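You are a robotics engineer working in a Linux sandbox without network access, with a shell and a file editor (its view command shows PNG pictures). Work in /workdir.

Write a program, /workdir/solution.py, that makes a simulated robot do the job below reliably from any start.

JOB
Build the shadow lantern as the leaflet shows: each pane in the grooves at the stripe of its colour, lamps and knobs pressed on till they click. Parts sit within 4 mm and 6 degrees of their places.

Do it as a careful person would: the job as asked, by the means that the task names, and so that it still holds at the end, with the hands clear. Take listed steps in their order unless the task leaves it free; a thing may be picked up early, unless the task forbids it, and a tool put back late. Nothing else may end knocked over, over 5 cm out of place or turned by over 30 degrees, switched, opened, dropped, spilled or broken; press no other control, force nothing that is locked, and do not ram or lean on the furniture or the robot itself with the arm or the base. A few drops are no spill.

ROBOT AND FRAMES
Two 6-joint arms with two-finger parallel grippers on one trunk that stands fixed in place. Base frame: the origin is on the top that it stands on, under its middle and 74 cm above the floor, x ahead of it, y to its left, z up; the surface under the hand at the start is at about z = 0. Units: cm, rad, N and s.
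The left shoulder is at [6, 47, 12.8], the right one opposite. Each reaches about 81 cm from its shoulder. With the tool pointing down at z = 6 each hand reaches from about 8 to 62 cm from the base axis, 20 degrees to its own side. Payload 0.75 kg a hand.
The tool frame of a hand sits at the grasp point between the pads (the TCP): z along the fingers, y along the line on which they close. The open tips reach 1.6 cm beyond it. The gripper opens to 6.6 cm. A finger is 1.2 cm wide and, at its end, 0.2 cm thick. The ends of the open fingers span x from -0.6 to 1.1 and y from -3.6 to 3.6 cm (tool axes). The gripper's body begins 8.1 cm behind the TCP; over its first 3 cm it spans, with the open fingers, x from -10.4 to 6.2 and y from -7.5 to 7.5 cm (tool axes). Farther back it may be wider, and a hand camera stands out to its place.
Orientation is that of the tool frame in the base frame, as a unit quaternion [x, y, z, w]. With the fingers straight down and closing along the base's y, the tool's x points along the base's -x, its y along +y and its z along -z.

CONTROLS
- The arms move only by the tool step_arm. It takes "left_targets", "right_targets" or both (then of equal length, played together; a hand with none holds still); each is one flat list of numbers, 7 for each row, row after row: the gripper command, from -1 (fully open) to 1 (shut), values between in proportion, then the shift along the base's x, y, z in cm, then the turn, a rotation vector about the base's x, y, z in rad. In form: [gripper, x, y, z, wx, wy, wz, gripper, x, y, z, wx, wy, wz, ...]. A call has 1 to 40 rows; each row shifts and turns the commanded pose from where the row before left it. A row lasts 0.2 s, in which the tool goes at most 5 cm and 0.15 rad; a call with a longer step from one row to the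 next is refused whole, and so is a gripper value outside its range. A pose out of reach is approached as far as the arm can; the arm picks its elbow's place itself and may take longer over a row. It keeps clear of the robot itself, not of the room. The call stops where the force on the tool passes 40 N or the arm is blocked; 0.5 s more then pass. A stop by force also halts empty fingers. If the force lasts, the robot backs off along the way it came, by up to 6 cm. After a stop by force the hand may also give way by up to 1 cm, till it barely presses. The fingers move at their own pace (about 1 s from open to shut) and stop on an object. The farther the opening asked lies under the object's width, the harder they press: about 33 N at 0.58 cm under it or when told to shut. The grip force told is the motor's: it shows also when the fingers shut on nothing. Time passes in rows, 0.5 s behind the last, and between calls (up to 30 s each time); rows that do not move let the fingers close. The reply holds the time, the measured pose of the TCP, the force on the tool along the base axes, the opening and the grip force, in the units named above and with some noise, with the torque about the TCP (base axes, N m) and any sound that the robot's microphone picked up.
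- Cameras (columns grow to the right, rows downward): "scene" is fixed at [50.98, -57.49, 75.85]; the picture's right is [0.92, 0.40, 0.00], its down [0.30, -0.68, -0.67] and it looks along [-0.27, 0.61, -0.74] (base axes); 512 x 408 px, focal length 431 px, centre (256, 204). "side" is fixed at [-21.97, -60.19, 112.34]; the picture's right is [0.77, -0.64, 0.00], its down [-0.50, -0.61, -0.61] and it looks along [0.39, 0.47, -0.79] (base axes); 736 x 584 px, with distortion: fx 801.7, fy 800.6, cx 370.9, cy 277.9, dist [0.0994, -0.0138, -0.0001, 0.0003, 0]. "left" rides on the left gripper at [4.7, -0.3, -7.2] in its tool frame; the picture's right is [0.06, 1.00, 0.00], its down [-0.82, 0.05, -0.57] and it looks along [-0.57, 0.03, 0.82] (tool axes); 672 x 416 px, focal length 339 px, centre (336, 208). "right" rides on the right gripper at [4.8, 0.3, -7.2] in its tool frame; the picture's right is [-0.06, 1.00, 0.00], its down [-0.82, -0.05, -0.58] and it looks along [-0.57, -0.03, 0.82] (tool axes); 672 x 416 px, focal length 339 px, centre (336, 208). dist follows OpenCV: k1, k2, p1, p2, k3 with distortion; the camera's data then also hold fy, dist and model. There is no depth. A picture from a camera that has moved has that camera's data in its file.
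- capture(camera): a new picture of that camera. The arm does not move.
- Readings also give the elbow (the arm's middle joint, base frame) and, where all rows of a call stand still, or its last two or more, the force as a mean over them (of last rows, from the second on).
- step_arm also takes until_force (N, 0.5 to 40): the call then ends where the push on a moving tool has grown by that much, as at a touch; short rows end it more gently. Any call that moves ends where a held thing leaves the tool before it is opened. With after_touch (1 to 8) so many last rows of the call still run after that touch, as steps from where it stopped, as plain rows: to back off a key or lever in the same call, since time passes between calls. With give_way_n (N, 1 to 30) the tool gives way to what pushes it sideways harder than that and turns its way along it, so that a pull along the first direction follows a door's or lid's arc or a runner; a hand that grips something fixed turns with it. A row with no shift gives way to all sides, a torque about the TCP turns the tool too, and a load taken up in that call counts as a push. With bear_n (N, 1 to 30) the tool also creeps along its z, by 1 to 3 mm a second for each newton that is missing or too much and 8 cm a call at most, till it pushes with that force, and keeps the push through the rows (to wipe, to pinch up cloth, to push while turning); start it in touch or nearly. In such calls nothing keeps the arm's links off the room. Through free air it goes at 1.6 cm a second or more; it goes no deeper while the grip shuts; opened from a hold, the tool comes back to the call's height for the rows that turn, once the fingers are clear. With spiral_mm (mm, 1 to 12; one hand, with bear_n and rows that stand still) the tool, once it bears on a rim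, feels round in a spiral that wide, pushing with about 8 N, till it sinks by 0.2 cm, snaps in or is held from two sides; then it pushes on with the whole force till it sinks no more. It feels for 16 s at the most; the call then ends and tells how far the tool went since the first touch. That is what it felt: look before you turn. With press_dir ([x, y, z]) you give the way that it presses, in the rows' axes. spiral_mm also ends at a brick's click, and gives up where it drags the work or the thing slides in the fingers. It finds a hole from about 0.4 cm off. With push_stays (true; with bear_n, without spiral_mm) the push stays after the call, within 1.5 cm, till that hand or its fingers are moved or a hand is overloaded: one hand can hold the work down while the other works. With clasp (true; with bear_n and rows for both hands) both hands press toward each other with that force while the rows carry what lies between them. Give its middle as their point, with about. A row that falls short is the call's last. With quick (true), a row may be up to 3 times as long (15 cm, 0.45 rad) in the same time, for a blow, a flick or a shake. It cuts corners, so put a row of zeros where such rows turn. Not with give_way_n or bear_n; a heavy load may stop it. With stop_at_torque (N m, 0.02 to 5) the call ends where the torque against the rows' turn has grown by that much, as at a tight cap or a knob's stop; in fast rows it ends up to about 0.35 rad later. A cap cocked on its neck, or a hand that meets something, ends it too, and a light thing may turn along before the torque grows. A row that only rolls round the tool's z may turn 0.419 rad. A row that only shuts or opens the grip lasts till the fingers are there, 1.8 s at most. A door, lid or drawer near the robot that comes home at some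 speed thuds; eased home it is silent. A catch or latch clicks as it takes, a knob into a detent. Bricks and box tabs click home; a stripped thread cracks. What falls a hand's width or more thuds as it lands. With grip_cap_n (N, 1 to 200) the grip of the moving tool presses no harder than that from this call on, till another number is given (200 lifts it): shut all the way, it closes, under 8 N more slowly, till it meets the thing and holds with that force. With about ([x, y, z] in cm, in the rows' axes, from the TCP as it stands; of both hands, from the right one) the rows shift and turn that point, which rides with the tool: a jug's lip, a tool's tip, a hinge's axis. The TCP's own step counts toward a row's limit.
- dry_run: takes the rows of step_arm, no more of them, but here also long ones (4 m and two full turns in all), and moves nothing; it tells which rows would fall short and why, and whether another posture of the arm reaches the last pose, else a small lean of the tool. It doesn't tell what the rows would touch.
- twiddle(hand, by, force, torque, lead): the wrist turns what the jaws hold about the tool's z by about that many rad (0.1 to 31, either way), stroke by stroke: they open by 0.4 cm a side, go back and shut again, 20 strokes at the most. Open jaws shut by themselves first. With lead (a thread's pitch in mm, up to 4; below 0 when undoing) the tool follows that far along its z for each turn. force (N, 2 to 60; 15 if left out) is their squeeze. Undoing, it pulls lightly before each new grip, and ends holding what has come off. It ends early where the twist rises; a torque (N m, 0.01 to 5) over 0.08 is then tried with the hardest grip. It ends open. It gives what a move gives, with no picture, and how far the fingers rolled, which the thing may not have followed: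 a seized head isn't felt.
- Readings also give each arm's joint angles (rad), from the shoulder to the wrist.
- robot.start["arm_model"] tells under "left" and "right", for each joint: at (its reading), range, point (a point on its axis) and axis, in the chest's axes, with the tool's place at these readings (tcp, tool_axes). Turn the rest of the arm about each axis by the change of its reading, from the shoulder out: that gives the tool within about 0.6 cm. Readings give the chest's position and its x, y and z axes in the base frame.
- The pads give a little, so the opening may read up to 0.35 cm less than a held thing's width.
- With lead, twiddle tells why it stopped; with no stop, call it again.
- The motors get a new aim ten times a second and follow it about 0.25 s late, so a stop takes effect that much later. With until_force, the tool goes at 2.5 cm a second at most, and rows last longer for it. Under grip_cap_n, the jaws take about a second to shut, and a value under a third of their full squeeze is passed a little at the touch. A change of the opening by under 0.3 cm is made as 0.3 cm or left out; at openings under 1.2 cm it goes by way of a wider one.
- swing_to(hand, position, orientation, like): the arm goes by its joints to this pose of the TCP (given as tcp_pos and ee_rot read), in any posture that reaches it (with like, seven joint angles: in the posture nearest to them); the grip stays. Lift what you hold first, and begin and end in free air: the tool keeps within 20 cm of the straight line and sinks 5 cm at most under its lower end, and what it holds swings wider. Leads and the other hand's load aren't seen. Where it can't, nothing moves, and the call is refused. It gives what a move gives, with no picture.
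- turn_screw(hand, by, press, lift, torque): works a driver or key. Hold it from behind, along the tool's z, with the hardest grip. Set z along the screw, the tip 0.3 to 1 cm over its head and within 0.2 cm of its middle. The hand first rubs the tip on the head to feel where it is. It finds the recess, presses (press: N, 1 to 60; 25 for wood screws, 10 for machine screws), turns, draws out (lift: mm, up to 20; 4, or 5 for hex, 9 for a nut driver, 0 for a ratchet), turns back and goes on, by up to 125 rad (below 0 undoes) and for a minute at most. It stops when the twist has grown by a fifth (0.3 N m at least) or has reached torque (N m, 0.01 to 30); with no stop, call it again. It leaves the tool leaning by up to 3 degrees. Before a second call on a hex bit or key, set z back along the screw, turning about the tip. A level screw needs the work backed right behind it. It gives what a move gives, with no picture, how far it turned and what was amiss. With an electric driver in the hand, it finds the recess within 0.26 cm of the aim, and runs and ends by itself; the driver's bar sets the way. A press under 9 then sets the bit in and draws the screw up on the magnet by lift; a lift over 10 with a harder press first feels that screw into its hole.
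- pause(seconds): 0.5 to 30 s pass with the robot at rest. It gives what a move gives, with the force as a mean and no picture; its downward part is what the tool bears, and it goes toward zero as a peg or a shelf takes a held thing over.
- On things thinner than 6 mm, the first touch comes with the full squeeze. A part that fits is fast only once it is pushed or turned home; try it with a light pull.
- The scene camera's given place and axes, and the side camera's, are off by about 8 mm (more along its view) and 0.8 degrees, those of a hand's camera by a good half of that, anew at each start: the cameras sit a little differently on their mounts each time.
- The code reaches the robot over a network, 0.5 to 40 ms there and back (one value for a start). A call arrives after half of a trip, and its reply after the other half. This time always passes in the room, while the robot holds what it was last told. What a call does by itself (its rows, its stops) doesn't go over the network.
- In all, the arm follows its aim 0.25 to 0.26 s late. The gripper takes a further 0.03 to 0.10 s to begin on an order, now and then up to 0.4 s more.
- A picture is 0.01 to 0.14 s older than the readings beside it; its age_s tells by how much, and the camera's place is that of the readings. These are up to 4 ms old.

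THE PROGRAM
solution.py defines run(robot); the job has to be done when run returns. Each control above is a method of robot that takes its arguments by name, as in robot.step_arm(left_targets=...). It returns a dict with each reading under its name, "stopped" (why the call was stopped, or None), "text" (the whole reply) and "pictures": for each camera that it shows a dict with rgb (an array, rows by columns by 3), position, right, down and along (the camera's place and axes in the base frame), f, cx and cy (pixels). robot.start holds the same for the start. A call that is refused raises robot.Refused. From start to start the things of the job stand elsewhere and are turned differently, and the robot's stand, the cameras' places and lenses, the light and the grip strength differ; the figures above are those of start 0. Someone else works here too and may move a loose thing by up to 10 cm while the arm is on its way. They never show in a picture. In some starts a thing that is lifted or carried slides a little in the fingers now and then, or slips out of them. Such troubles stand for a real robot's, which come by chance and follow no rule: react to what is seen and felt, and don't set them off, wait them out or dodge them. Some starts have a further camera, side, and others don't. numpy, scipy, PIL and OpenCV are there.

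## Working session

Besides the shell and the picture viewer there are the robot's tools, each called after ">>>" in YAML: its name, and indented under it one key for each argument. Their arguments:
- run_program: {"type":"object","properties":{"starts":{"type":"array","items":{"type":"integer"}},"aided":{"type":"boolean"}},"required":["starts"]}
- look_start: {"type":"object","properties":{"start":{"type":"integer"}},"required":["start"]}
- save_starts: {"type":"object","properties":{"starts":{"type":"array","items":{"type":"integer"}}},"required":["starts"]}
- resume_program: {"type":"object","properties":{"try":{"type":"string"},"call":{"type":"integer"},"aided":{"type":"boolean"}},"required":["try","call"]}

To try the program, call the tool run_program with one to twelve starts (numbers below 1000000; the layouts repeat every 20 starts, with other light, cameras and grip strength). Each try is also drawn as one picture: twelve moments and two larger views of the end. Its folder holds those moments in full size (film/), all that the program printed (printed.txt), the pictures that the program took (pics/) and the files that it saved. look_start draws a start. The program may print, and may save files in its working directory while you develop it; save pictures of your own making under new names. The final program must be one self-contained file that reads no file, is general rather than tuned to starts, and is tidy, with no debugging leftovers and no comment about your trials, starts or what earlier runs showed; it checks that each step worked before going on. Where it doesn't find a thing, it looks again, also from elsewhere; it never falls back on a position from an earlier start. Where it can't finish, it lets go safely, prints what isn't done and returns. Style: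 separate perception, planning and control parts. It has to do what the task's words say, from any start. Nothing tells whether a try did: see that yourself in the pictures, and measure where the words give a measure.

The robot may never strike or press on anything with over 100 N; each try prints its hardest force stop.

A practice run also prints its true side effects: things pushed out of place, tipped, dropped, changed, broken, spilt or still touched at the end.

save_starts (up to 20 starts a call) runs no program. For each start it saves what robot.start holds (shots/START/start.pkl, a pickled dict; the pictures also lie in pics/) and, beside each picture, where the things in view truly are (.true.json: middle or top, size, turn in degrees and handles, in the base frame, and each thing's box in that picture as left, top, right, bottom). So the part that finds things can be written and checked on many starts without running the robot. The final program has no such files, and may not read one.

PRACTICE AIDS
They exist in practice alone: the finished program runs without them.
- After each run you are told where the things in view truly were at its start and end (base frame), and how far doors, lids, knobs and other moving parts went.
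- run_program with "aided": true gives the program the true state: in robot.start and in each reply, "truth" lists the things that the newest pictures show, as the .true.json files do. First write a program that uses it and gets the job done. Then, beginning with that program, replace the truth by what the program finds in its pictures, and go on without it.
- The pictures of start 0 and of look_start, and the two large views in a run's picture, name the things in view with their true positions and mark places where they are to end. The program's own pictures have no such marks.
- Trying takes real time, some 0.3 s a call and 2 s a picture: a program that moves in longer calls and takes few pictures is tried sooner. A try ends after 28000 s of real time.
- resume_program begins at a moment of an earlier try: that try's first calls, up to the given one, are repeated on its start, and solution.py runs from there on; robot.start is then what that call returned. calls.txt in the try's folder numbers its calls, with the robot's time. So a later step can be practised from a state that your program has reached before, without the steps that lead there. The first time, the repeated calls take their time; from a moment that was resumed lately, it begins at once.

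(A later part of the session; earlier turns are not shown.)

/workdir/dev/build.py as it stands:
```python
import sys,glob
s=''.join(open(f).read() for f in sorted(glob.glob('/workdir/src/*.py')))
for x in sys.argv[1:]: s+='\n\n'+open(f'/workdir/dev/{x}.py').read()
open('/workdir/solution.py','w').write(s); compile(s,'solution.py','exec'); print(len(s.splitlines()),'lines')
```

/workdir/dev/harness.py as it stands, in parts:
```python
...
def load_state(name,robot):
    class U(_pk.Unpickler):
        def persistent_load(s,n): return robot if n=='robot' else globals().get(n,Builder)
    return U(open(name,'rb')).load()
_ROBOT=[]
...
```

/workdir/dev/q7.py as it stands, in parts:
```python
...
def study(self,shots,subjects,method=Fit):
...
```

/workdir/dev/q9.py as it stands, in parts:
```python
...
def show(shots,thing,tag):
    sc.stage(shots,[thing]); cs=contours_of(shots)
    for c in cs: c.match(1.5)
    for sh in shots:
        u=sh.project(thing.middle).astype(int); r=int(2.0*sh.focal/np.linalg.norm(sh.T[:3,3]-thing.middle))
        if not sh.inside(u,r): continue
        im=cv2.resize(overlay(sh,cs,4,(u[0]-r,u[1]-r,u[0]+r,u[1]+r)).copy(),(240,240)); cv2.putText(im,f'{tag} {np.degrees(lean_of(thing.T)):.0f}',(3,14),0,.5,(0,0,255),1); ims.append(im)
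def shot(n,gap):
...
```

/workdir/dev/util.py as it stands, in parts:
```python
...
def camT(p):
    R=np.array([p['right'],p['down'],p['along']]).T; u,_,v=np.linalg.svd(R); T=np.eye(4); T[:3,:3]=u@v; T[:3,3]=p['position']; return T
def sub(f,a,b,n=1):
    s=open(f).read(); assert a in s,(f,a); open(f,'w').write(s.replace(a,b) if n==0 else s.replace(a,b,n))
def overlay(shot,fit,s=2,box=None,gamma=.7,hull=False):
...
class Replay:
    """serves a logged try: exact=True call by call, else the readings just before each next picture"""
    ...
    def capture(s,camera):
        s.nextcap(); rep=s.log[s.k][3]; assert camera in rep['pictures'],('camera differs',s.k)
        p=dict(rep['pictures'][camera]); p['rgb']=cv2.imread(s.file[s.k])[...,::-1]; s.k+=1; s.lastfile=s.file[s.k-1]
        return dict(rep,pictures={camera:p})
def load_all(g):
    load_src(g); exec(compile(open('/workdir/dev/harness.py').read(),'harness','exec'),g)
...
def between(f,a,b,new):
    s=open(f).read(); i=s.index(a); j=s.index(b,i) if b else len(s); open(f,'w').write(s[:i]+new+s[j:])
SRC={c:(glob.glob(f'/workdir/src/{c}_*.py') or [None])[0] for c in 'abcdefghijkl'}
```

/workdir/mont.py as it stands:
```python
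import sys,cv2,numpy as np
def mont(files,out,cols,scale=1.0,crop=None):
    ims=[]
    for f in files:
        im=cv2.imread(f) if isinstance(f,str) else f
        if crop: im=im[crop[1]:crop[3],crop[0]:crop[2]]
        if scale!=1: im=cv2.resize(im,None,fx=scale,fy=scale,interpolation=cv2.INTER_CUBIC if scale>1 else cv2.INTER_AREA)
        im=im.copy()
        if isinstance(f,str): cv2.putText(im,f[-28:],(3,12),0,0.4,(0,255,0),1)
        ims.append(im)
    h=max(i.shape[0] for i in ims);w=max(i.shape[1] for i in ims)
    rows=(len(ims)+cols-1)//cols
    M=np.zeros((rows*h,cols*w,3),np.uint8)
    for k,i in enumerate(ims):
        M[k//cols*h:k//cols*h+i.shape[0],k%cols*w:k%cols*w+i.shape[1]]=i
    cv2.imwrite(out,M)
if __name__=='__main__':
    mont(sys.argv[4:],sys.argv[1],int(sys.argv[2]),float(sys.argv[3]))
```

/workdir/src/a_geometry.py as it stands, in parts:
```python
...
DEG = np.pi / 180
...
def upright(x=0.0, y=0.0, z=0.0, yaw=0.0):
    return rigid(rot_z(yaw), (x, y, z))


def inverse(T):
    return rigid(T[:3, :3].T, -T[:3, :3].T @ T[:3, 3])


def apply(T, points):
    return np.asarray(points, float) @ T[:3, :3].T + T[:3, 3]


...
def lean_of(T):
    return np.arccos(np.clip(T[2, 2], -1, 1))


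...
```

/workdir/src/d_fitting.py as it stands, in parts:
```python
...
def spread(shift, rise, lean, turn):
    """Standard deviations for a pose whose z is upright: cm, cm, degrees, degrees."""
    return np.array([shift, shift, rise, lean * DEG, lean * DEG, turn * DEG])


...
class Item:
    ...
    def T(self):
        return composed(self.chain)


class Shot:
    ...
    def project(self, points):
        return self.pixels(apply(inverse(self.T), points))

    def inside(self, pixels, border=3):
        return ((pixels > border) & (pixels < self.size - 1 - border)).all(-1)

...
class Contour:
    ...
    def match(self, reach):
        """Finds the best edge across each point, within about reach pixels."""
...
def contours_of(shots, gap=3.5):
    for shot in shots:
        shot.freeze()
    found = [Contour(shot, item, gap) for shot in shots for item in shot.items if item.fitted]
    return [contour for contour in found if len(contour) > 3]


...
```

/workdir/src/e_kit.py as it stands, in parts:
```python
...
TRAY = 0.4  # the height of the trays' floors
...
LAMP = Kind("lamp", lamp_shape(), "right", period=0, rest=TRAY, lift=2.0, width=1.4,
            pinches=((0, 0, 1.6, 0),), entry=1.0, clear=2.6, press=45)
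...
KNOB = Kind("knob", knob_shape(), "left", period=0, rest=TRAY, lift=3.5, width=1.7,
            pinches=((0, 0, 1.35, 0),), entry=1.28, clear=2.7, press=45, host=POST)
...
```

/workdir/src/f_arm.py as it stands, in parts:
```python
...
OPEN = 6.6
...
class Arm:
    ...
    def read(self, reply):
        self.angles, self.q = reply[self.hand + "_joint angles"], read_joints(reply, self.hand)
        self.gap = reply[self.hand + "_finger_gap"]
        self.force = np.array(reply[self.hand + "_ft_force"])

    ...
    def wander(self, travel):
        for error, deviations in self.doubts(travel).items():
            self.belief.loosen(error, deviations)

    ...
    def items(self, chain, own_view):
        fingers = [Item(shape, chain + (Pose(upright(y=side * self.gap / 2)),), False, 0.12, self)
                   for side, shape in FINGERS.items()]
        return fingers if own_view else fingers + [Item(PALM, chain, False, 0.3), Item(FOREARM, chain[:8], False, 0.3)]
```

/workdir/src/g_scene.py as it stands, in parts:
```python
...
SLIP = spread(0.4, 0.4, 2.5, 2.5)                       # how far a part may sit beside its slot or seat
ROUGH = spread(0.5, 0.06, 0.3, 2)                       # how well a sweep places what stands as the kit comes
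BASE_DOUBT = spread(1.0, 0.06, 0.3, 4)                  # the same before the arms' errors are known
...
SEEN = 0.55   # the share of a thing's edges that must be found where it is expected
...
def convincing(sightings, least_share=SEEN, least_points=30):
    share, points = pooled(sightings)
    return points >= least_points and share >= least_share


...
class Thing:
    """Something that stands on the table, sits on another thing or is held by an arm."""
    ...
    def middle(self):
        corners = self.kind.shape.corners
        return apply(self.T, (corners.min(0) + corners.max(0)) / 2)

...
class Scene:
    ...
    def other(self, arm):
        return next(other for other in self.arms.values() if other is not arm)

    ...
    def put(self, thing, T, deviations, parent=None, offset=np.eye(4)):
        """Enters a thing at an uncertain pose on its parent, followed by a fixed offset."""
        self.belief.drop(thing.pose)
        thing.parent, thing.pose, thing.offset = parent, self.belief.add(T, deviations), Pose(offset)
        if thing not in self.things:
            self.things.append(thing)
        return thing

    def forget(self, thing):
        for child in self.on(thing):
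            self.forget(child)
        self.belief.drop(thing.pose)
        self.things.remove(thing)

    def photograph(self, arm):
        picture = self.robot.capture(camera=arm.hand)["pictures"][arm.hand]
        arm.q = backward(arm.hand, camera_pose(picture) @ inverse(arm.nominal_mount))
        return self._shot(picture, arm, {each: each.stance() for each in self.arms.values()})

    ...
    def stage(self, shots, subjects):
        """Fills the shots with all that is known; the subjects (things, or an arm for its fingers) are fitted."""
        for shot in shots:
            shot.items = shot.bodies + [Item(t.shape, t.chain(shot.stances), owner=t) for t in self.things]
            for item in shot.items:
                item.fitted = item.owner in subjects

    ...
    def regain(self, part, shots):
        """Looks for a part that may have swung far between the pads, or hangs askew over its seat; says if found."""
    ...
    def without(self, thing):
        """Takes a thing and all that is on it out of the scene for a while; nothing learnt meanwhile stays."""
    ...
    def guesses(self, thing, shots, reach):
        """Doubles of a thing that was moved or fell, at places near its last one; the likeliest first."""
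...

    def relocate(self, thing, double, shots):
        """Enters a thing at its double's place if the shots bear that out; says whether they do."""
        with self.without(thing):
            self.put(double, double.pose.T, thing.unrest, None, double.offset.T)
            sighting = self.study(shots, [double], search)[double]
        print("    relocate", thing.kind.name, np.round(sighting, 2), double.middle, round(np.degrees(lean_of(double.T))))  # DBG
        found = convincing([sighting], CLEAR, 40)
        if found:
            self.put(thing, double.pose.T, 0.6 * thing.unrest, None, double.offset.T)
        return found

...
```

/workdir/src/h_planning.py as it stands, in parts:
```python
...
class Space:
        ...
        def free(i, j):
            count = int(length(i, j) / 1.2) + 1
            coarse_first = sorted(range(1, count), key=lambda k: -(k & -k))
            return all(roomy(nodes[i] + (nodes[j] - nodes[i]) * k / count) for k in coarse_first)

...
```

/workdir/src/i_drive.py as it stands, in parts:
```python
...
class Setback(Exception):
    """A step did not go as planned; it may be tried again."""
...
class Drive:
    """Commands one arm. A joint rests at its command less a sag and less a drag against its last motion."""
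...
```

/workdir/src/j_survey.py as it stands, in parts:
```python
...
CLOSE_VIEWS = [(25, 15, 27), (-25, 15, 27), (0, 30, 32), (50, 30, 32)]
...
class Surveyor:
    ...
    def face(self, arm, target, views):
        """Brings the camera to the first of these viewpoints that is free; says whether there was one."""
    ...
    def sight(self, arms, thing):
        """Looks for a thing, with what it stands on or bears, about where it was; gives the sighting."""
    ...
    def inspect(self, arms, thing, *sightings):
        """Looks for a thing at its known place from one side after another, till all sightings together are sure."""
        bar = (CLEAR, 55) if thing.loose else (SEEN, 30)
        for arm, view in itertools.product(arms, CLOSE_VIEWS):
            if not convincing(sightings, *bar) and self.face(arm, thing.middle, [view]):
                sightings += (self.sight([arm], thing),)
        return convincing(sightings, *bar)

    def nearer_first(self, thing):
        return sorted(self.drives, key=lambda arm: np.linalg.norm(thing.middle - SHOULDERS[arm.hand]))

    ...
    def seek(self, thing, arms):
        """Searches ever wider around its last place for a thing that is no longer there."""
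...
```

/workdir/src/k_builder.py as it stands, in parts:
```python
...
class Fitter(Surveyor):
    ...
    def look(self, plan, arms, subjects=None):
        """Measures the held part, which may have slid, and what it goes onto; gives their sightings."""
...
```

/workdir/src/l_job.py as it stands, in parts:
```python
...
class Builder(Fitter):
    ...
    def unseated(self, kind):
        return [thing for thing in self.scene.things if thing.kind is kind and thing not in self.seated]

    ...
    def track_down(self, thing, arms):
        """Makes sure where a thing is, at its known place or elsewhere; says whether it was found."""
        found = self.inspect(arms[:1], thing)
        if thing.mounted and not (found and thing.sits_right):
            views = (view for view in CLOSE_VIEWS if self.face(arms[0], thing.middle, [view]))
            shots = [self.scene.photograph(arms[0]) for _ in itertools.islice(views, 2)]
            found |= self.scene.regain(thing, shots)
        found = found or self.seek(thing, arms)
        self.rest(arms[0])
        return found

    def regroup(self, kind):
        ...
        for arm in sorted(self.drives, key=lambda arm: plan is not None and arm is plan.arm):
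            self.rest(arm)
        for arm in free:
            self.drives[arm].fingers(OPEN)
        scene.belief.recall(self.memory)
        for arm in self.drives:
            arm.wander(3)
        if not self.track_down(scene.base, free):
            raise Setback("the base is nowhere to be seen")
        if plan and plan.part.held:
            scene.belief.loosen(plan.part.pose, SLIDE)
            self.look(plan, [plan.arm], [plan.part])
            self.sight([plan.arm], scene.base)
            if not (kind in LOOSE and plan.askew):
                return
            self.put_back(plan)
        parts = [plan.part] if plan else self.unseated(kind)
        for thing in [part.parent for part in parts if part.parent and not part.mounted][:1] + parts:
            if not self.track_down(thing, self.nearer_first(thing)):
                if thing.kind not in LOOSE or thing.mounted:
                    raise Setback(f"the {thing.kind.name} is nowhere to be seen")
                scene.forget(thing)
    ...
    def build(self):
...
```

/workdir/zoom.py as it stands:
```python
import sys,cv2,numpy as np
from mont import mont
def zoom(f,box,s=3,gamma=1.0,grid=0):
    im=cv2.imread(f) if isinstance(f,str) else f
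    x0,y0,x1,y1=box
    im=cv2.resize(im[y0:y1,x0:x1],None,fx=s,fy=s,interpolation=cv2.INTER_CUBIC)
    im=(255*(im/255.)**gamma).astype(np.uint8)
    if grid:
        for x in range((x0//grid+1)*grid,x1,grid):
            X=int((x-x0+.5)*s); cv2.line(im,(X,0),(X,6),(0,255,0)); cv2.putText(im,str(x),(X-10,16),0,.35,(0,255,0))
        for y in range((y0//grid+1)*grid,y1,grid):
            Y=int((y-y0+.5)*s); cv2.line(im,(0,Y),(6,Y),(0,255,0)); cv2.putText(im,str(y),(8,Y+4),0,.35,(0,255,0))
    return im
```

View /workdir/v/a.png

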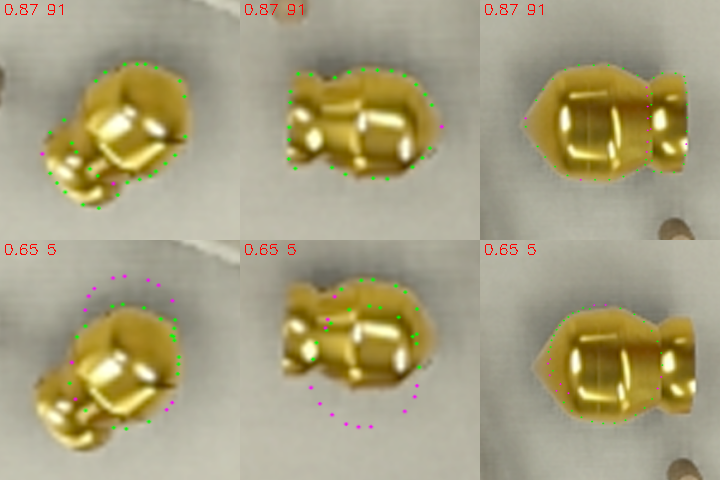

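```bash
cd /workdir; cat > /tmp/pa.py <<'EOF'
from util import *
j,l=(SRC[c] for c in 'jl')
sub(j,'''    def nearer_first(self, thing):
''','''    def close_ups(self, arm, thing, count):
        views = (view for view in CLOSE_VIEWS if self.face(arm, thing.middle, [view]))
        return [self.scene.photograph(arm) for _ in itertools.islice(views, count)]

    def examine(self, arm, part):
        """Tells from nearby whether a small part stands or lies, and which way; from afar these look much alike."""
        shots = self.close_ups(arm, part, 3)
        for double in self.scene.guesses(part, shots, 2)[:1]:
            if double.T[:3, 2] @ part.T[:3, 2] < 0.9:
                self.scene.relocate(part, double, shots)

    def nearer_first(self, thing):
''')
sub(l,'''            views = (view for view in CLOSE_VIEWS if self.face(arms[0], thing.middle, [view]))
            shots = [self.scene.photograph(arms[0]) for _ in itertools.islice(views, 2)]
            found |= self.scene.regain(thing, shots)
        found = found or self.seek(thing, arms)
''','''            found |= self.scene.regain(thing, self.close_ups(arms[0], thing, 2))
        found = found or self.seek(thing, arms)
        if found and thing.loose and thing.kind in (LAMP, KNOB):
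            self.examine(arms[0], thing)
''')
EOF
dev/p /tmp/pa.py; sed -n 700,960p runs/054_start1020/calls.txt | awk '{print $1,$2,$3,$4,$5}' | grep -n capture | tail -60 | tr '\n' ';' | cut -c1-2000; tail -3 runs/054_start1020/calls.txt; cat dev/x_sw.py | head -40
```

```text
24:723 1433.7 s capture ;26:725 1435.7 s capture ;28:727 1442.6 s capture ;30:729 1445.2 s capture ;32:731 1447.2 s capture ;34:733 1460.8 s capture ;36:735 1466.5 s capture ;41:740 1480.5 s capture ;44:743 1482.8 s capture ;49:748 1490.8 s capture ;51:750 1499.7 s capture ;53:752 1501.1 s capture ;55:754 1505.9 s capture ;57:756 1514.2 s capture ;59:758 1519.3 s capture ;75:774 1543.2 s capture ;76:775 1543.2 s capture ;80:779 1557.1 s capture ;85:784 1565.3 s capture ;87:786 1572.5 s capture ;89:788 1574.2 s capture ;91:790 1576.4 s capture ;94:793 1586.3 s capture ;97:796 1596.5 s capture ;112:811 1619.3 s capture ;113:812 1619.3 s capture ;117:816 1632.7 s capture ;122:821 1640.5 s capture ;124:823 1647.6 s capture ;126:825 1649.4 s capture ;128:827 1653.1 s capture ;147:846 1680.5 s capture ;148:847 1680.5 s capture ;152:851 1693.5 s capture ;154:853 1697.2 s capture ;156:855 1702.5 s capture ;158:857 1710.5 s capture ;164:863 1722.8 s capture ;167:866 1730.3 s capture ;169:868 1735.6 s capture ;171:870 1743.6 s capture ;173:872 1747.1 s capture ;175:874 1749.1 s capture ;177:876 1751.0 s capture ;179:878 1757.9 s capture ;181:880 1760.5 s capture ;183:882 1762.4 s capture ;185:884 1777.0 s capture ;187:886 1782.8 s capture ;191:890 1792.1 s capture ;207:906 1816.1 s capture ;210:909 1824.5 s capture ;212:911 1829.8 s capture ;216:915 1842.2 s capture ;232:931 1872.3 s capture ;235:934 1880.8 s capture ;237:936 1886.0 s capture ;241:940 1898.4 s capture ;257:956 1928.2 s capture ;260:959 1936.7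 s capture ;
1019 2081.9 s step_arm
1020 2083.4 s step_arm
1021 2084.8 s step_arm
@experiment
def run(robot):
    job=Builder(robot); sc=job.scene
    for hand in ('right','left'):
        arm=sc.arms[hand]; d=job.drives[arm]; job.rest(sc.other(arm))
        def tour(tag):
            for k in range(2):
                job.rest(arm); d.follow([arm.q+.05]); print(tag,hand,'rest',(1e3*(backward(hand,d.aim)-arm.q)).round())
                job.face(arm,job.site(),BASE_VIEWS[1:]); d.follow([arm.q+.05]); print(tag,hand,'view',(1e3*(backward(hand,d.aim)-arm.q)).round())
        tour('a'); job.rest(arm); q0=arm.q; t=robot.clock
        robot.step_arm(**{hand+'_targets':[-1,.5,.5,1,.03,.03,.03]})
        T=d.aim
        r=robot.swing_to(hand=hand,position=T[:3,3].tolist(),orientation=Rotation.from_matrix(T[:3,:3]).as_quat().tolist(),like=list(robot.last[hand+'_joint angles']))
        print(extra(r),r['stopped'],robot.clock-t)
        for a in sc.arms.values(): a.read(r)
        print('moved',(1e3*(arm.q-q0)).round(),'dq',(1e3*(backward(hand,d.aim)-arm.q)).round())
        tour('b')
```

```bash
cd /workdir; cp /tmp/shadow/558.pkl /tmp/shadow/558_bad.pkl; dev/p dev/shadow.py 054_start1020 055_start1020 526 527 | tail -2 | cut -c1-200; mkdir -p dev/st; cp /tmp/shadow/558.pkl dev/st/1020_558.pkl; cp /tmp/shadow/558_bad.pkl dev/st/1020_558_bad.pkl; cp /tmp/shadow/526.pkl dev/st/1020_526.pkl
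cat > dev/x_lie.py <<'EOF'
@experiment
def run(robot):
    print(_os.getcwd()); job,k,todo=load_state('/workdir/dev/st/1020_558.pkl',robot); job.__class__=Builder; sc=job.scene; job.plan=None
    for a in sc.arms.values(): a.read(robot.start); a.wander(3); job.drives[a]=Drive(robot,a,list(sc.arms.values()))
    knobs=job.unseated(KNOB); part=min(knobs,key=lambda t:np.linalg.norm(t.middle[:2]-(24.4,26)))
    for t,(kind,seat) in zip([t for t in knobs if t is not part],todo):
        sc.put(t,seat,spread(.04,.15,.2,0),sc.base); job.seated.append(t)
    sc.put(part,part.T,spread(.25,.1,1,3))
    job.survey=lambda:None; job.agenda=lambda:todo[3:]
    for a in sc.arms.values(): job.drives[a].grip=1-2*a.gap/OPEN
    job.build()
EOF
python3 dev/build.py harness x_lie; sed -n 844,853p runs/054_start1020/calls.txt
```

```text
  confirm [  0.67 416.  ] [ 0.069  0.01  -0.041 -0.001  0.002 -0.005]
  == done 558 [31.093 -4.463 13.672] base [31.177 -4.413 -0.146] 170.85
2484 lines
844 1678.3 s step_arm
845 1680.5 s step_arm
846 1680.5 s capture
847 1680.5 s capture
848 1688.4 s step_arm
849 1692.5 s step_arm
850 1693.5 s step_arm
851 1693.5 s capture
852 1697.2 s step_arm
853 1697.2 s capture
```

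>>> resume_program:
  try: "054_start1020"
  call: 847
  aided: true

```text
start 1020: the program ran to its end; ended at 1965 s after 116 calls; force stops 0; side effects: lan knob3 is still touched; picture: runs/056_start1020/film.png
truly, at the start (base frame, cm): lantern base middle [31.1, -4.4, 1.9], turned 171.0 degrees; bamboo spindle middle [37.0, -34.5, 7.2], turned -90.0 degrees; picture drum middle [28.0, -34.5, 3.9], turned -90.0 degrees; vane wheel middle [19.0, -33.5, 1.7], turned -90.0 degrees; lantern post middle [39.5, 25.0, 8.2], turned -90.0 degrees; lantern post middle [39.5, 20.0, 8.2], turned -90.0 degrees; lantern post middle [39.5, 15.0, 8.2], turned -90.0 degrees; lantern post middle [39.5, 10.0, 8.2], turned -90.0 degrees; red lantern pane middle [24.9, -23.0, 6.1], turned -90.0 degrees; yellow lantern pane middle [29.9, -23.0, 6.1], turned -90.0 degrees; red lantern pane middle [34.9, -23.0, 6.1], turned -90.0 degrees; yellow lantern pane middle [39.9, -23.0, 6.1], turned -90.0 degrees; lantern top frame middle [24.5, 12.8, 1.6], turned -90.0 degrees; little lamp middle [18.0, -19.0, 1.8], turned -90.0 degrees; little lamp middle [18.0, -23.5, 1.8], turned -90.0 degrees; gold knob middle [18.5, 26.0, 1.7], turned -90.0 degrees
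truly, at the end (base frame, cm): lantern base middle [31.1, -4.4, 1.9], turned 171.0 degrees; bamboo spindle middle [31.1, -4.4, 7.1], turned -36.0 degrees; picture drum middle [31.1, -4.4, 8.5], turned -59.0 degrees; vane wheel middle [31.1, -4.4, 12.5], turned 0.0 degrees; lantern post middle [27.0, 1.1, 8.1], turned 171.0 degrees; lantern post middle [36.8, -0.4, 8.1], turned -99.0 degrees; lantern post middle [25.5, -8.5, 8.1], turned -99.0 degrees; lantern post middle [35.2, -10.1, 8.1], turned 171.0 degrees; red lantern pane middle [31.9, 0.3, 7.8], turned 171.0 degrees; yellow lantern pane middle [36.0, -5.3, 7.8], turned -100.0 degrees; red lantern pane middle [30.4, -9.3, 7.8], turned 171.0 degrees; yellow lantern pane middle [26.2, -3.8, 7.8], turned -99.0 degrees; lantern top frame middle [31.1, -4.5, 13.8], turned -99.0 degrees; little lamp middle [32.8, -4.7, 4.2], turned -59.0 degrees; little lamp middle [29.4, -4.1, 4.2], turned -79.0 degrees; gold knob middle [25.5, -8.6, 15.5], turned -100.0 degrees
time 425.9036843776703
```

```bash
cd /workdir; cut -c1-250 runs/056_start1020/out.txt | sed 's/ \+/ /g' | head -120
```

```text
/workdir/runs/056_start1020
knob left tilt 0 cost 1.3 [ 4.91 -4.91 14.22]
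 jump 7/10 spot left knob [[0.37, 44.0]] [24.39 25.976 1.624]
 jump -5/9 spot left knob [[0.5, 30.0]] [24.39 25.976 1.624]
 jump -1/9 spot left knob [[0.58, 31.0]] [24.659 26.179 1.626]
 jump 2/9 spot left knob [[0.58, 26.0]] [25.121 26.41 1.611]
Setback: the knob is not where it was.
!! the knob is not where it was call 12
 jump 0/57 jump 0/56 jump 0/56 spot right base [[1.0, 156.0], [0.9, 16.0], [0.0, 0.0], [1.0, 110.0], [0.46, 7.0], [1.0, 6.0], [0.0, 0.0], [0.83, 71.0], [0.0, 0.0], [0.0, 0.0], [0.92, 98.0], [0.78, 66.0], [0.0, 0.0], [0.9, 20.0], [0.78
 jump -2/9 spot left knob [[0.55, 30.0]] [24.576 26.037 1.621]
 jump 2/9 spot left knob [[0.53, 30.0]] [24.576 26.037 1.621]
 spot left knob [[0.68, 25.0]] [24.719 26.052 1.609]
 knob [24.4 27. ] [ 0.6 142. ]
 knob [25.3 27.9] [ 0.62 146. ]
 knob [36.7 15.3] [ 0.37 105. ]
 knob [36.7 20.4] [ 0.39 105. ]
 knob [26.5 28.2] [ 0.65 141. ]
 knob [36.7 25.2] [ 0.28 102. ]
 knob [36.7 14.1] [ 0.27 90. ]
 knob [36.7 18.9] [ 0.4 96. ]
 knob [23.8 26.1] [ 0.51 114. ]
 knob [36.7 17.4] [ 0.33 93. ]
 knob [24.1 28.2] [ 0.15 145. ]
 knob [27.1 27.3] [ 0.31 48. ]
 knob [24.4 27. ] [ 0.68 151. ]
 relocate knob [ 0.68 186. ] [25.336 26.33 1.356] 86
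 knob [24.8 27.6] [ 0.57 90. ]
 knob [24.5 25.5] [ 0.5 86. ]
 knob [24.2 26.7] [ 0.49 88. ]
 knob [25.4 26.7] [ 0.59 90. ]
 knob [25.7 28.2] [ 0.58 88. ]
 knob [24.5 24.3] [ 0.33 84. ]
 knob [24.5 26.7] [ 0.65 90. ]
 knob [25.4 27.9] [ 0.49 87. ]
 relocate knob [ 0.57 88. ] [25.319 26.298 1.398] 88
knob left tilt 50 cost 5.0 [ 4.91 -4.91 14.22]
 jump -4/10 spot left knob [[0.47, 47.0]] [25.336 26.33 1.356]
 jump 0/9 spot left knob [[0.62, 34.0]] [25.29 26.301 1.288]
 jump -1/9 spot left knob [[0.71, 31.0]] [25.414 26.273 1.306]
 jump -1/10 spot left knob [[0.48, 48.0]] [25.414 26.273 1.306]
 grasp error [ 0.079 0.038 -0.122 -0.001 0.005 -0.004] gap 1.45 error [ 0.061 0.031 -0.124 -0. 0.003 -0.003]
 jump -1/48 jump -1/44 jump 4/37 spot right base [[0.97, 116.0], [0.0, 0.0], [0.91, 5.0], [1.0, 61.0], [0.8, 17.0], [1.0, 4.0], [0.0, 0.0], [0.85, 27.0], [0.0, 0.0], [0.0, 0.0], [0.75, 89.0], [0.54, 117.0], [0.0, 0.0], [0.31, 60.0], [
 jump -1/9 look left [[0.54, 31.0], [0.0, 0.0], [0.79, 14.0]] doubt 0.366 grip [-0.065 0. 0.125 0. -0.003 0. ] off [ 7.9 4.8 13.1 18.7 -5.7 5.4]
 jump -2/9 look left [[0.6, 30.0], [0.0, 0.0], [0.67, 15.0]] doubt 0.252 grip [-0.295 -0.039 0.025 0.001 -0.003 -0.002] off [ 0.7 -0.2 12.9 -4.9 7.2 7.1]
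 jump 6/9 look right [[0.38, 28.0], [0.0, 0.0], [0.82, 53.0]] doubt 0.255 grip [-0.295 -0.039 0.025 0.001 -0.003 -0.002] off [ 0.7 -0.3 12.1 -5.6 7.9 10.6]
 jump 7/8 jump 0/12 jump 3/11 look right [[0.33, 24.0], [0.0, 0.0], [0.81, 69.0]] doubt 0.255 grip [-0.295 -0.039 0.025 0.001 -0.003 -0.002] off [ 0.8 -0.3 12. -6.1 7.4 11.9]
 jump -1/8 look right [[0.4, 23.0], [0.0, 0.0], [0.83, 54.0]] doubt 0.255 grip [-0.295 -0.039 0.025 0.001 -0.003 -0.002] off [ 0.8 -0.3 11.9 -6.2 7.6 12.8]
Setback: the knob is not seen over its seat.
!! the knob is not seen over its seat call 74
 jump 0/56 jump 0/56 jump 1/56 spot right base [[1.0, 154.0], [0.88, 17.0], [0.0, 0.0], [1.0, 109.0], [0.28, 4.0], [0.88, 8.0], [0.0, 0.0], [0.82, 67.0], [0.0, 0.0], [0.0, 0.0], [0.86, 92.0], [0.78, 73.0], [0.0, 4.0], [0.89, 19.0], [0
 jump 4/9 look left [[0.67, 32.0]] doubt 1.278 grip [-0.26 -0.043 -0.03 0.002 0.039 -0.002] off [-83.9 188.1 75.1 443.6 109.8 423.3]
 jump 1/20 jump -1/19 spot left base [[0.73, 120.0], [0.0, 0.0], [0.0, 0.0], [0.0, 0.0], [0.0, 0.0], [0.0, 0.0], [0.0, 0.0], [0.83, 18.0], [0.0, 0.0], [0.0, 0.0], [0.0, 0.0], [0.0, 0.0], [0.0, 0.0], [0.18, 16.0], [0.68, 40.0], [0.94, 17.0]
 jump 0/47 jump 6/44 jump 5/37 spot right base [[0.97, 117.0], [0.0, 0.0], [1.0, 6.0], [1.0, 62.0], [0.81, 16.0], [0.0, 0.0], [0.0, 0.0], [0.85, 27.0], [0.0, 0.0], [0.0, 0.0], [0.73, 90.0], [0.54, 117.0], [0.0, 0.0], [0.33, 60.0], [0.
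 jump -0/9 look left [[0.44, 33.0], [0.0, 0.0], [0.93, 14.0]] doubt 0.234 grip [-0.26 -0.043 -0.03 0.002 0.039 -0.002] off [ 5. 3.6 13.5 8.1 0.7 15.7]
 jump 3/9 look left [[0.41, 32.0], [0.0, 0.0], [0.5, 15.0]] doubt 0.241 grip [-0.26 -0.043 -0.03 0.002 0.039 -0.002] off [ 0.8 -1.5 12.5 -2.3 -1.1 3.3]
 jump 1/8 jump 8/13 jump -0/13 look right [[0.23, 13.0], [1.0, 4.0], [0.77, 93.0]] doubt 0.241 grip [-0.26 -0.043 -0.03 0.002 0.039 -0.002] off [ 1.3 -1.4 12.8 -2. -3.2 -0.4]
 look right [[0.76, 17.0], [1.0, 41.0], [0.74, 39.0]] doubt 0.082 grip [-0.254 -0.047 -0.001 0.002 0.042 -0.002] off [ 1.1 -2.8 11.9 2.5 -2.4 -5.8]
 jump 1/9 look right [[0.27, 27.0], [0.0, 0.0], [0.83, 18.0]] doubt 0.082 grip [-0.255 -0.046 -0.002 0.002 0.042 -0.002] off [ 1.1 -2.9 11.9 1.9 -2.1 -5.8]
Setback: the knob is not seen over its seat.
!! the knob is not seen over its seat call 95
 jump -0/57 jump 0/57 spot right base [[1.0, 156.0], [0.94, 16.0], [0.0, 0.0], [1.0, 110.0], [0.2, 5.0], [0.86, 7.0], [0.0, 0.0], [0.85, 74.0], [0.0, 0.0], [0.0, 0.0], [0.91, 98.0], [0.84, 71.0], [0.0, 0.0], [0.77, 19.0], [0.76, 210.0], [0
 jump 2/9 look left [[0.67, 33.0]] doubt 0.604 grip [-0.227 -0.041 -0.111 0.002 0.044 -0.002] off [-79.1 182.5 83.3 417.8 102.8 426.5]
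 jump 0/19 jump 0/18 spot left base [[0.67, 113.0], [0.0, 0.0], [0.0, 0.0], [0.0, 0.0], [0.0, 0.0], [0.0, 0.0], [0.0, 0.0], [0.89, 14.0], [0.0, 0.0], [0.0, 0.0], [0.0, 0.0], [0.0, 0.0], [0.92, 4.0], [0.1, 16.0], [0.61, 43.0], [0.94, 17.0],
 jump 1/47 jump -0/44 spot right base [[0.97, 116.0], [0.0, 0.0], [0.8, 5.0], [1.0, 61.0], [0.73, 15.0], [1.0, 4.0], [0.0, 0.0], [0.93, 28.0], [0.0, 0.0], [0.0, 0.0], [0.76, 89.0], [0.6, 115.0], [0.0, 0.0], [0.36, 60.0], [0.64, 122.0], [0.
 jump 1/9 look left [[0.47, 33.0], [0.0, 0.0], [1.0, 12.0]] doubt 0.230 grip [-0.227 -0.041 -0.111 0.002 0.044 -0.002] off [ 3.7 2.6 19.7 -0.3 -4.2 9.8]
 jump 6/9 look left [[0.47, 33.0], [0.0, 0.0], [0.56, 16.0]] doubt 0.227 grip [-0.227 -0.041 -0.111 0.002 0.044 -0.002] off [ 0.2 0.1 12.6 -3.9 -2.8 2.3]
 jump 7/8 look right [[0.45, 25.0], [0.0, 0.0], [0.95, 37.0]] doubt 0.225 grip [-0.227 -0.041 -0.111 0.002 0.044 -0.002] off [ 0.7 0.2 12.5 -2.2 -3.7 2.1]
 jump 1/8 jump 1/11 jump 2/11 look right [[0.52, 21.0], [0.0, 0.0], [0.83, 73.0]] doubt 0.225 grip [-0.227 -0.041 -0.111 0.002 0.044 -0.002] off [ 0.7 0.1 12.5 -2. -4. 2.3]
 look right [[0.61, 14.0], [0.99, 71.0], [0.81, 52.0]] doubt 0.076 grip [-0.248 -0.039 -0.084 0.002 0.043 -0.002] off [ 0.7 -1.4 12. -4.3 -3.4 -1. ]
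 == over call 116 clock 1964.7 true [([25.5, -8.6, 15.5], [14.2, 16.7], -100.0, 0)] mine [27.03 0.995 17.811] base [([31.1, -4.4, 1.9], 171.0)] [31.026 -4.445 -0.149] drag [3. 7. 8. 9. 4. 3.]
Traceback (most recent call last):
 File "solution.py", line 2459, in run
 try: body(robot)
 ~~~~^^^^^^^
 File "solution.py", line 2484, in run
 job.build()
 ~~~~~~~~~^^
 File "solution.py", line 2400, in build
 persist(partial(self.install, kind, seat), partial(self.regroup, kind),
 ~~~~~~~^^^^^^^^^^^^^^^^^^^^^^^^^^^^^^^^^^^^^^^^^^^^^^^^^^^^^^^^^^^^^^^^
 File "solution.py", line 2253, in persist
 return step()
 File "solution.py", line 2291, in install
 self.seat(self.plan)
 ~~~~~~~~~^^^^^^^^^^^
 File "solution.py", line 2212, in seat
 self.insert(plan)
 ~~~~~~~~~~~^^^^^^
 File "solution.py", line 2176, in insert
 mark(self, plan, "over") # DBG
 ~~~~^^^^^^^^^^^^^^^^^^^^
 File "solution.py", line 2466, in mark
 dump_state((job,plan),robot,f's{n}.pkl')
 ~~~~~~~~~~^^^^^^^^^^^^^^^^^^^^^^^^^^^^^^
 File "solution.py", line 2442, in dump_state
 with open(name,'wb') as f: P(f).dump(obj)
 ~~~~~~~~~^^^^^
AttributeError: Can't get local object 'run.<locals>.<lambda>'
```

View /workdir/runs/056_start1020/film.png

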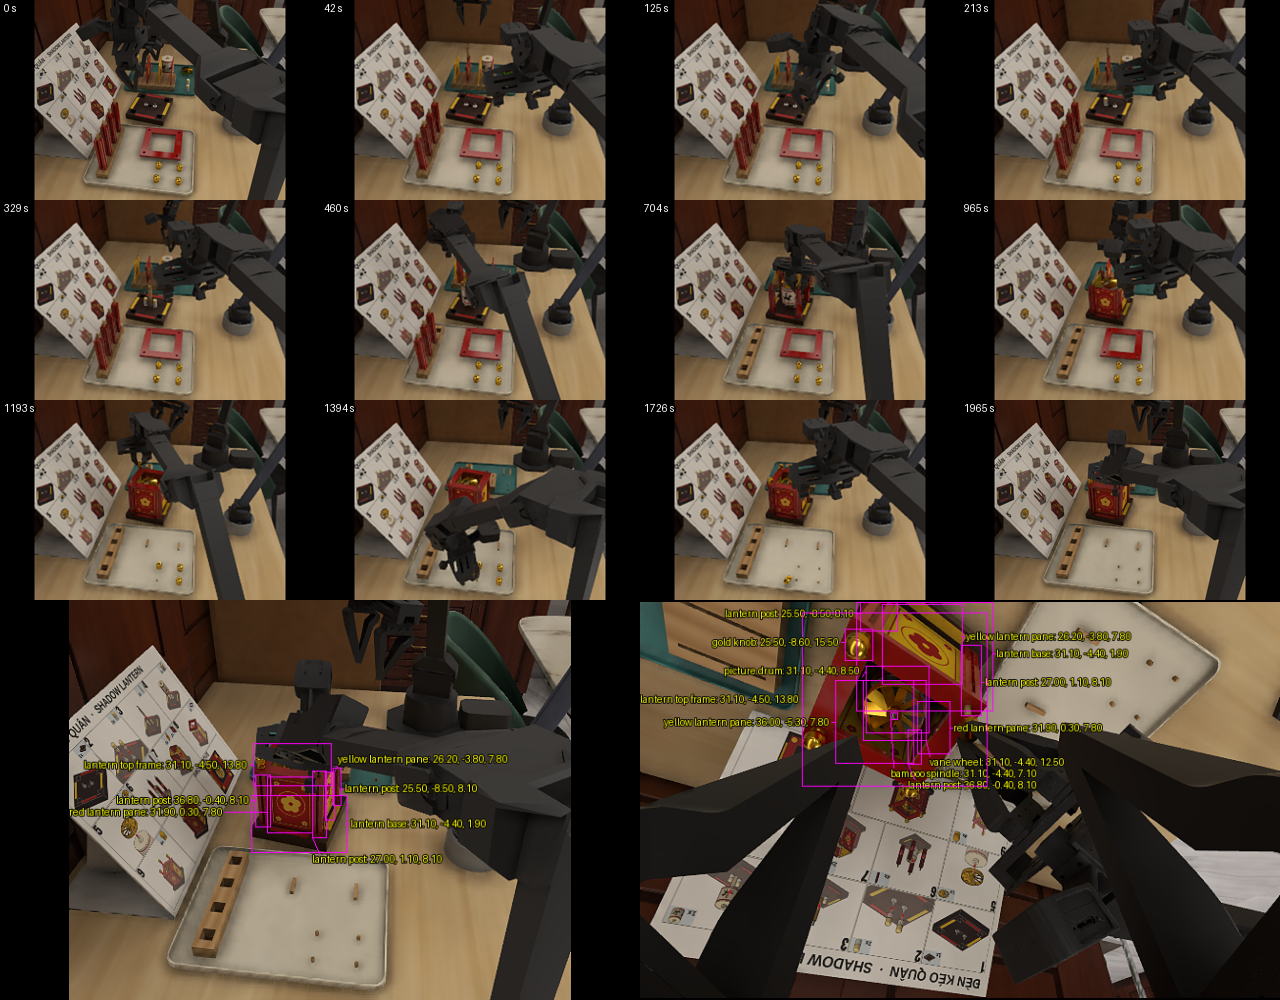

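```bash
cd /workdir; cat > dev/q10.py <<'EOF'
from util import *
load_all(globals())
rb=Replay('056_start1020',exact=True); print(len(rb.log)); ims=[]
for i,e in enumerate(rb.log):
    if e[1]=='capture':
        t=[t for t in e[3].get('truth',[]) if 'knob' in t['name'] and (t['centre'][1]>10 or t['centre'][2]>16)]
        cam=e[2]['camera']; p=e[3]['pictures'][cam]
        if t and cam=='left':
            u=apply(inverse(camT(p)),t[0]['centre']); r=int(2.6*p['f']/u[2]); u=(u[:2]/u[2]*p['f']+(p['cx'],p['cy'])).astype(int)
            b=t[0].get('box') or t[0].get('boxes'); print(e[0],{k:v for k,v in t[0].items() if k in('centre','yaw','tilt')},b)
            if b is not None:
                b=b[cam] if isinstance(b,dict) else b; u=np.array([(b[0]+b[2])/2,(b[1]+b[3])/2]).astype(int)
            im=cv2.copyMakeBorder(cv2.imread(rb.file[i]),200,200,200,200,0)[u[1]+200-r:u[1]+200+r,u[0]+200-r:u[0]+200+r]
            if im.size: im=cv2.resize(im,(200,200),interpolation=cv2.INTER_CUBIC); cv2.putText(im,str(e[0]),(3,14),0,.5,(0,0,255),1); ims.append(im)
mont(ims,'v/a.png',8)
EOF
dev/p dev/q10.py | cut -c1-200 | head -50
```

```text
116Traceback (most recent call last):
  File "/workdir/dev/q10.py", line 15, in <module>
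    mont(ims,'v/a.png',8)
    ~~~~^^^^^^^^^^^^^^^^^
  File "/workdir/mont.py", line 11, in mont
    h=max(i.shape[0] for i in ims);w=max(i.shape[1] for i in ims)
ValueError: max() iterable argument is empty
```

```bash
cd /workdir; cat > dev/q10.py <<'EOF'
from util import *
load_all(globals())
rb=Replay('056_start1020',exact=True); ims=[]
for i,e in enumerate(rb.log):
    if e[1]=='capture' and e[2]['camera']=='left':
        im=cv2.imread(rb.file[i]); h=cv2.cvtColor(cv2.GaussianBlur(im,(0,0),2),cv2.COLOR_BGR2HSV).astype(int)
        m=((abs(h[...,0]-22)<6)&(h[...,1]>170)&(h[...,2]>90)).astype(np.float32); m=cv2.blur(m,(25,25))*np.exp(-((np.arange(672)-336)/250.)**2)
        v,u=np.unravel_index(m.argmax(),m.shape); r=40
        im=cv2.copyMakeBorder(im,200,200,200,200,0)[v+200-r:v+200+r,u+200-r:u+200+r]
        im=cv2.resize(im,(200,200),interpolation=cv2.INTER_CUBIC); cv2.putText(im,str(e[0]),(3,14),0,.5,(0,0,255),1); ims.append(im)
mont(ims,'v/a.png',8)
EOF
dev/p dev/q10.py | cut -c1-200 | head -50
```

```text
(no output)
```

View /workdir/v/a.png

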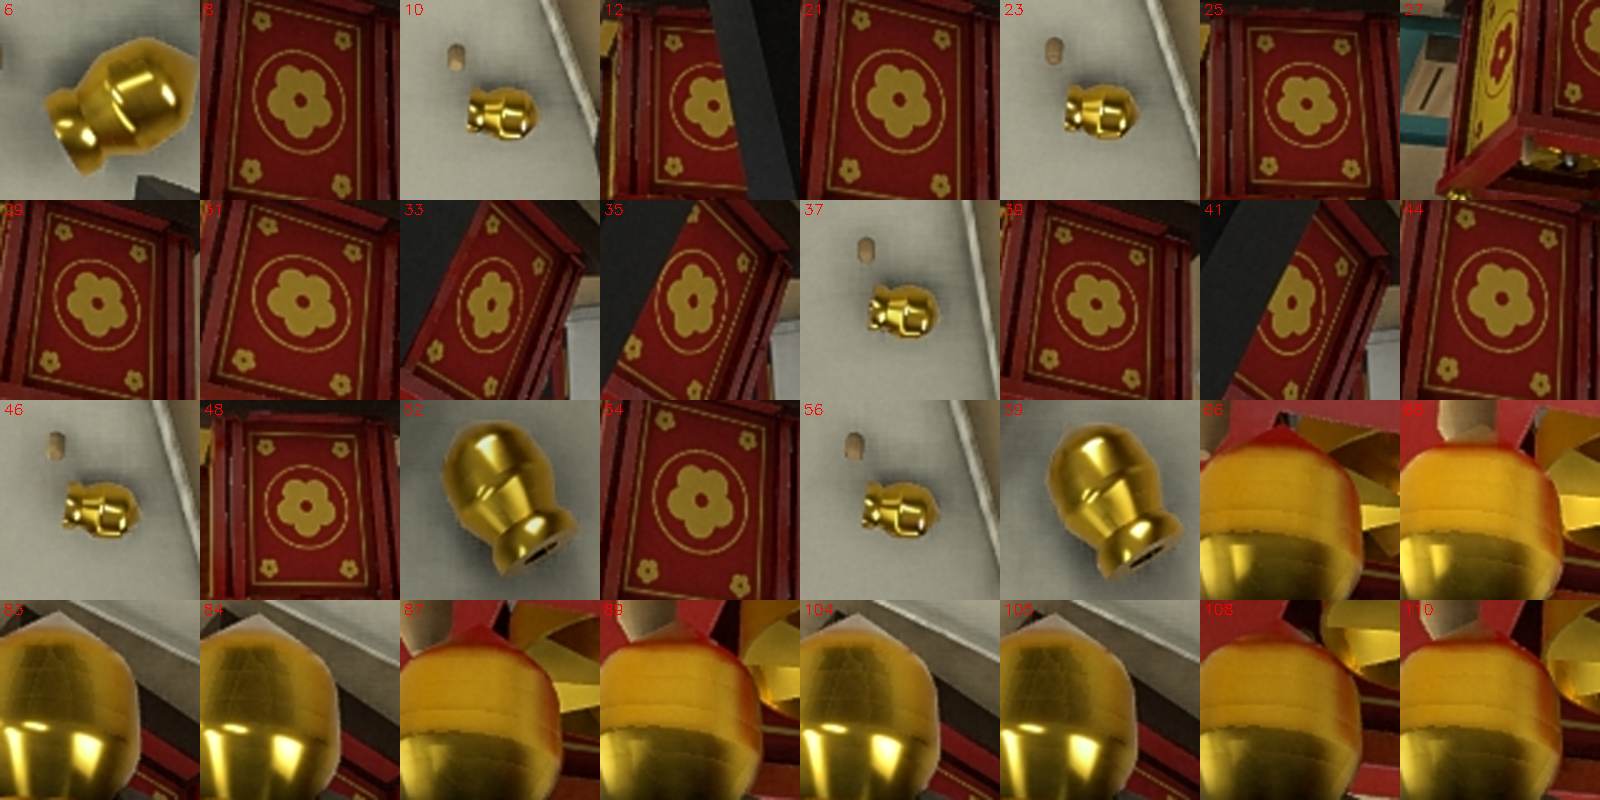

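```bash
cd /workdir; cat > /tmp/pa.py <<'EOF'
from util import *
g,j,l,e=(SRC[c] for c in 'gjle')
sub(g,'''    def relocate(self, thing, double, shots):
''','''    def tumbled(self, part, shots):
        """A double of a loose part at its place, standing or lying in the way that suits the shots best."""
        ways = [(0, np.eye(4))] + [(yaw * DEG, part.kind.lying) for yaw in range(0, 360, 30)]
        found = {}
        for yaw, rest in ways:
            with self.without(part):
                double = self.put(Thing(part.kind), upright(*part.middle[:2], TRAY, yaw), TUMBLE, None, rest)
                found[double] = self.study(shots, [double], search)[double]
        print("    tumbled", [np.round(v[0], 2).item() for v in found.values()])  # DBG
        return max(found, key=found.get)

    def relocate(self, thing, double, shots):
''')
sub(g,'''ROUGH = spread''','''TUMBLE = spread(0.6, 0.2, 2, 12)                        # how far a fallen part may lie from a guess
ROUGH = spread''')
between(j,'''    def examine(self''','''    def nearer_first''','''    def examine(self, arm, part):
        """Tells from nearby whether a small part is there, and how it stands or lies; from afar all looks alike."""
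        shots = self.close_ups(arm, part, 3)
        return self.scene.relocate(part, self.scene.tumbled(part, shots), shots)

''')
between(l,'''        found = self.inspect(arms[:1], thing)
''','''        self.rest(arms[0])
''','''        if thing.loose and thing.kind in (LAMP, KNOB):
            found = self.examine(arms[0], thing) or self.seek(thing, arms) and self.examine(arms[0], thing)
        else:
            found = self.inspect(arms[:1], thing)
            if thing.mounted and not (found and thing.sits_right):
                found |= self.scene.regain(thing, self.close_ups(arms[0], thing, 2))
            found = found or self.seek(thing, arms)
''')
EOF
dev/p /tmp/pa.py
cat > dev/q11.py <<'EOF'
from util import *
import time
load_all(globals())
rb=Replay('056_start1020'); rb.first=rb.n=0; _ROBOT[:]=[rb]; ims=[]
def show(shots,thing,tag):
    sc.stage(shots,[thing]); cs=contours_of(shots)
    for c in cs: c.match(1.5)
    for sh in shots:
        u=sh.project(thing.middle).astype(int); r=int(2.0*sh.focal/np.linalg.norm(sh.T[:3,3]-thing.middle))
        if not sh.inside(u,r): continue
        im=cv2.resize(overlay(sh,cs,4,(u[0]-r,u[1]-r,u[0]+r,u[1]+r)).copy(),(200,200)); cv2.putText(im,f'{tag} {np.degrees(lean_of(thing.T)):.0f}',(3,14),0,.5,(0,0,255),1); ims.append(im)
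for calls in ((21,23,25),(44,46,48)):
    job,k,todo=load_state('/workdir/dev/st/1020_558.pkl',rb); sc=job.scene; L=sc.arms['left']; L.wander(6); L.gap=6.6
    knobs=job.unseated(KNOB); part=min(knobs,key=lambda t:np.linalg.norm(t.middle[:2]-(24.4,26)))
    for t in knobs:
        if t is not part: sc.forget(t)
    shots=[]
    for n in calls: rb.k=n-1; shots.append(sc.photograph(L))
    t=time.time(); d=sc.tumbled(part,shots); print(sc.relocate(part,d,shots),part.T[:3,2],time.time()-t); sc.study(shots,[part],search); show(shots,part,'')
mont(ims,'v/a.png',6)
EOF
dev/p dev/q11.py
```

```text
    tumbled [0.48, 0.44, 0.64, 0.9, 0.74, 0.55, 0.5, 0.54, 0.51, 0.77, 0.56, 0.5, 0.51]
    relocate knob [ 0.61 90.  ] [26.369 26.699  1.115] 90
False [-0.     0.001  1.   ] 2.67330265045166
    tumbled [0.55, 0.47, 0.82, 0.89, 0.78, 0.53, 0.44, 0.48, 0.56, 0.66, 0.48, 0.59, 0.53]
    relocate knob [ 0.92 89.  ] [26.439 26.355  1.002] 92
True [ 0.478  0.877 -0.039] 2.4836509227752686
```

View /workdir/v/a.png

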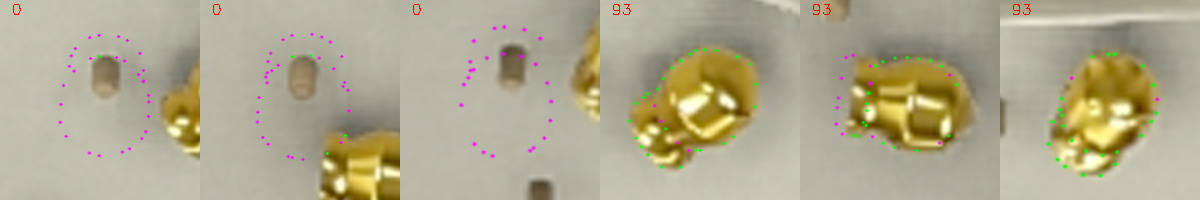

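```bash
cd /workdir; cat > /tmp/pa.py <<'EOF'
from util import *
g,j,l,e=(SRC[c] for c in 'gjle')
between(g,'''    def tumbled(self''','''    def relocate(''','''    def resolve(self, part, shots):
        """Enters a loose part near its place, standing or lying as suits the shots best; says whether any way does."""
        x, y, _ = part.middle

        def tried(thing, yaw, rest):
            self.put(thing, upright(x, y, TRAY, yaw * DEG), TUMBLE, None, rest)
            return self.study(shots, [thing], search)[thing]

        def imagined(way):
            with self.without(part):
                return tried(Thing(part.kind), *way)

        best = max([(0, np.eye(4))] + [(yaw, part.kind.lying) for yaw in range(0, 360, 30)], key=imagined)
        print("    resolve", best[0], np.round(imagined(best), 2), [np.round(imagined(w)[0], 2).item() for w in [(0, np.eye(4))] + [(yaw, part.kind.lying) for yaw in range(0, 360, 30)]])  # DBG
        return convincing([imagined(best)], SEEN + 0.2, 40) and convincing([tried(part, *best)])

''')
sub(g,'''TUMBLE = spread(0.6, 0.2, 2, 12) ''','''TUMBLE = spread(0.8, 0.2, 2, 12) ''')
sub(j,'''        shots = self.close_ups(arm, part, 3)
        return self.scene.relocate(part, self.scene.tumbled(part, shots), shots)
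''','''        return self.scene.resolve(part, self.close_ups(arm, part, 3))
''')
sub(l,'''            self.look(plan, [plan.arm], [plan.part])
            self.sight([plan.arm], scene.base)
''','''            self.look(plan, [plan.arm], [plan.part])
''')
sub(l,'''            raise Setback("the base is nowhere to be seen")
''','''            raise Setback("the base is nowhere to be seen")
        self.sight([scene.other(free[0])], scene.base)
''')
sub('dev/q11.py',"d=sc.tumbled(part,shots); print(sc.relocate(part,d,shots),part.T[:3,2],time.time()-t); sc.study(shots,[part],search);","print(sc.resolve(part,shots),part.middle,part.T[:3,2],time.time()-t);")
EOF
dev/p /tmp/pa.py; dev/p dev/q11.py
```

```text
    resolve 30 [ 0.91 88.  ] [0.54, 0.54, 0.91, 0.87, 0.88, 0.56, 0.47, 0.67, 0.55, 0.7, 0.67, 0.54, 0.48]
True [26.263 26.097  1.187] [ 0.5    0.866 -0.016] 5.109451770782471
    resolve 60 [ 0.82 90.  ] [0.53, 0.57, 0.65, 0.82, 0.78, 0.52, 0.48, 0.38, 0.62, 0.73, 0.57, 0.55, 0.54]
True [26.201 26.221  1.216] [0.449 0.893 0.012] 5.034937858581543
```

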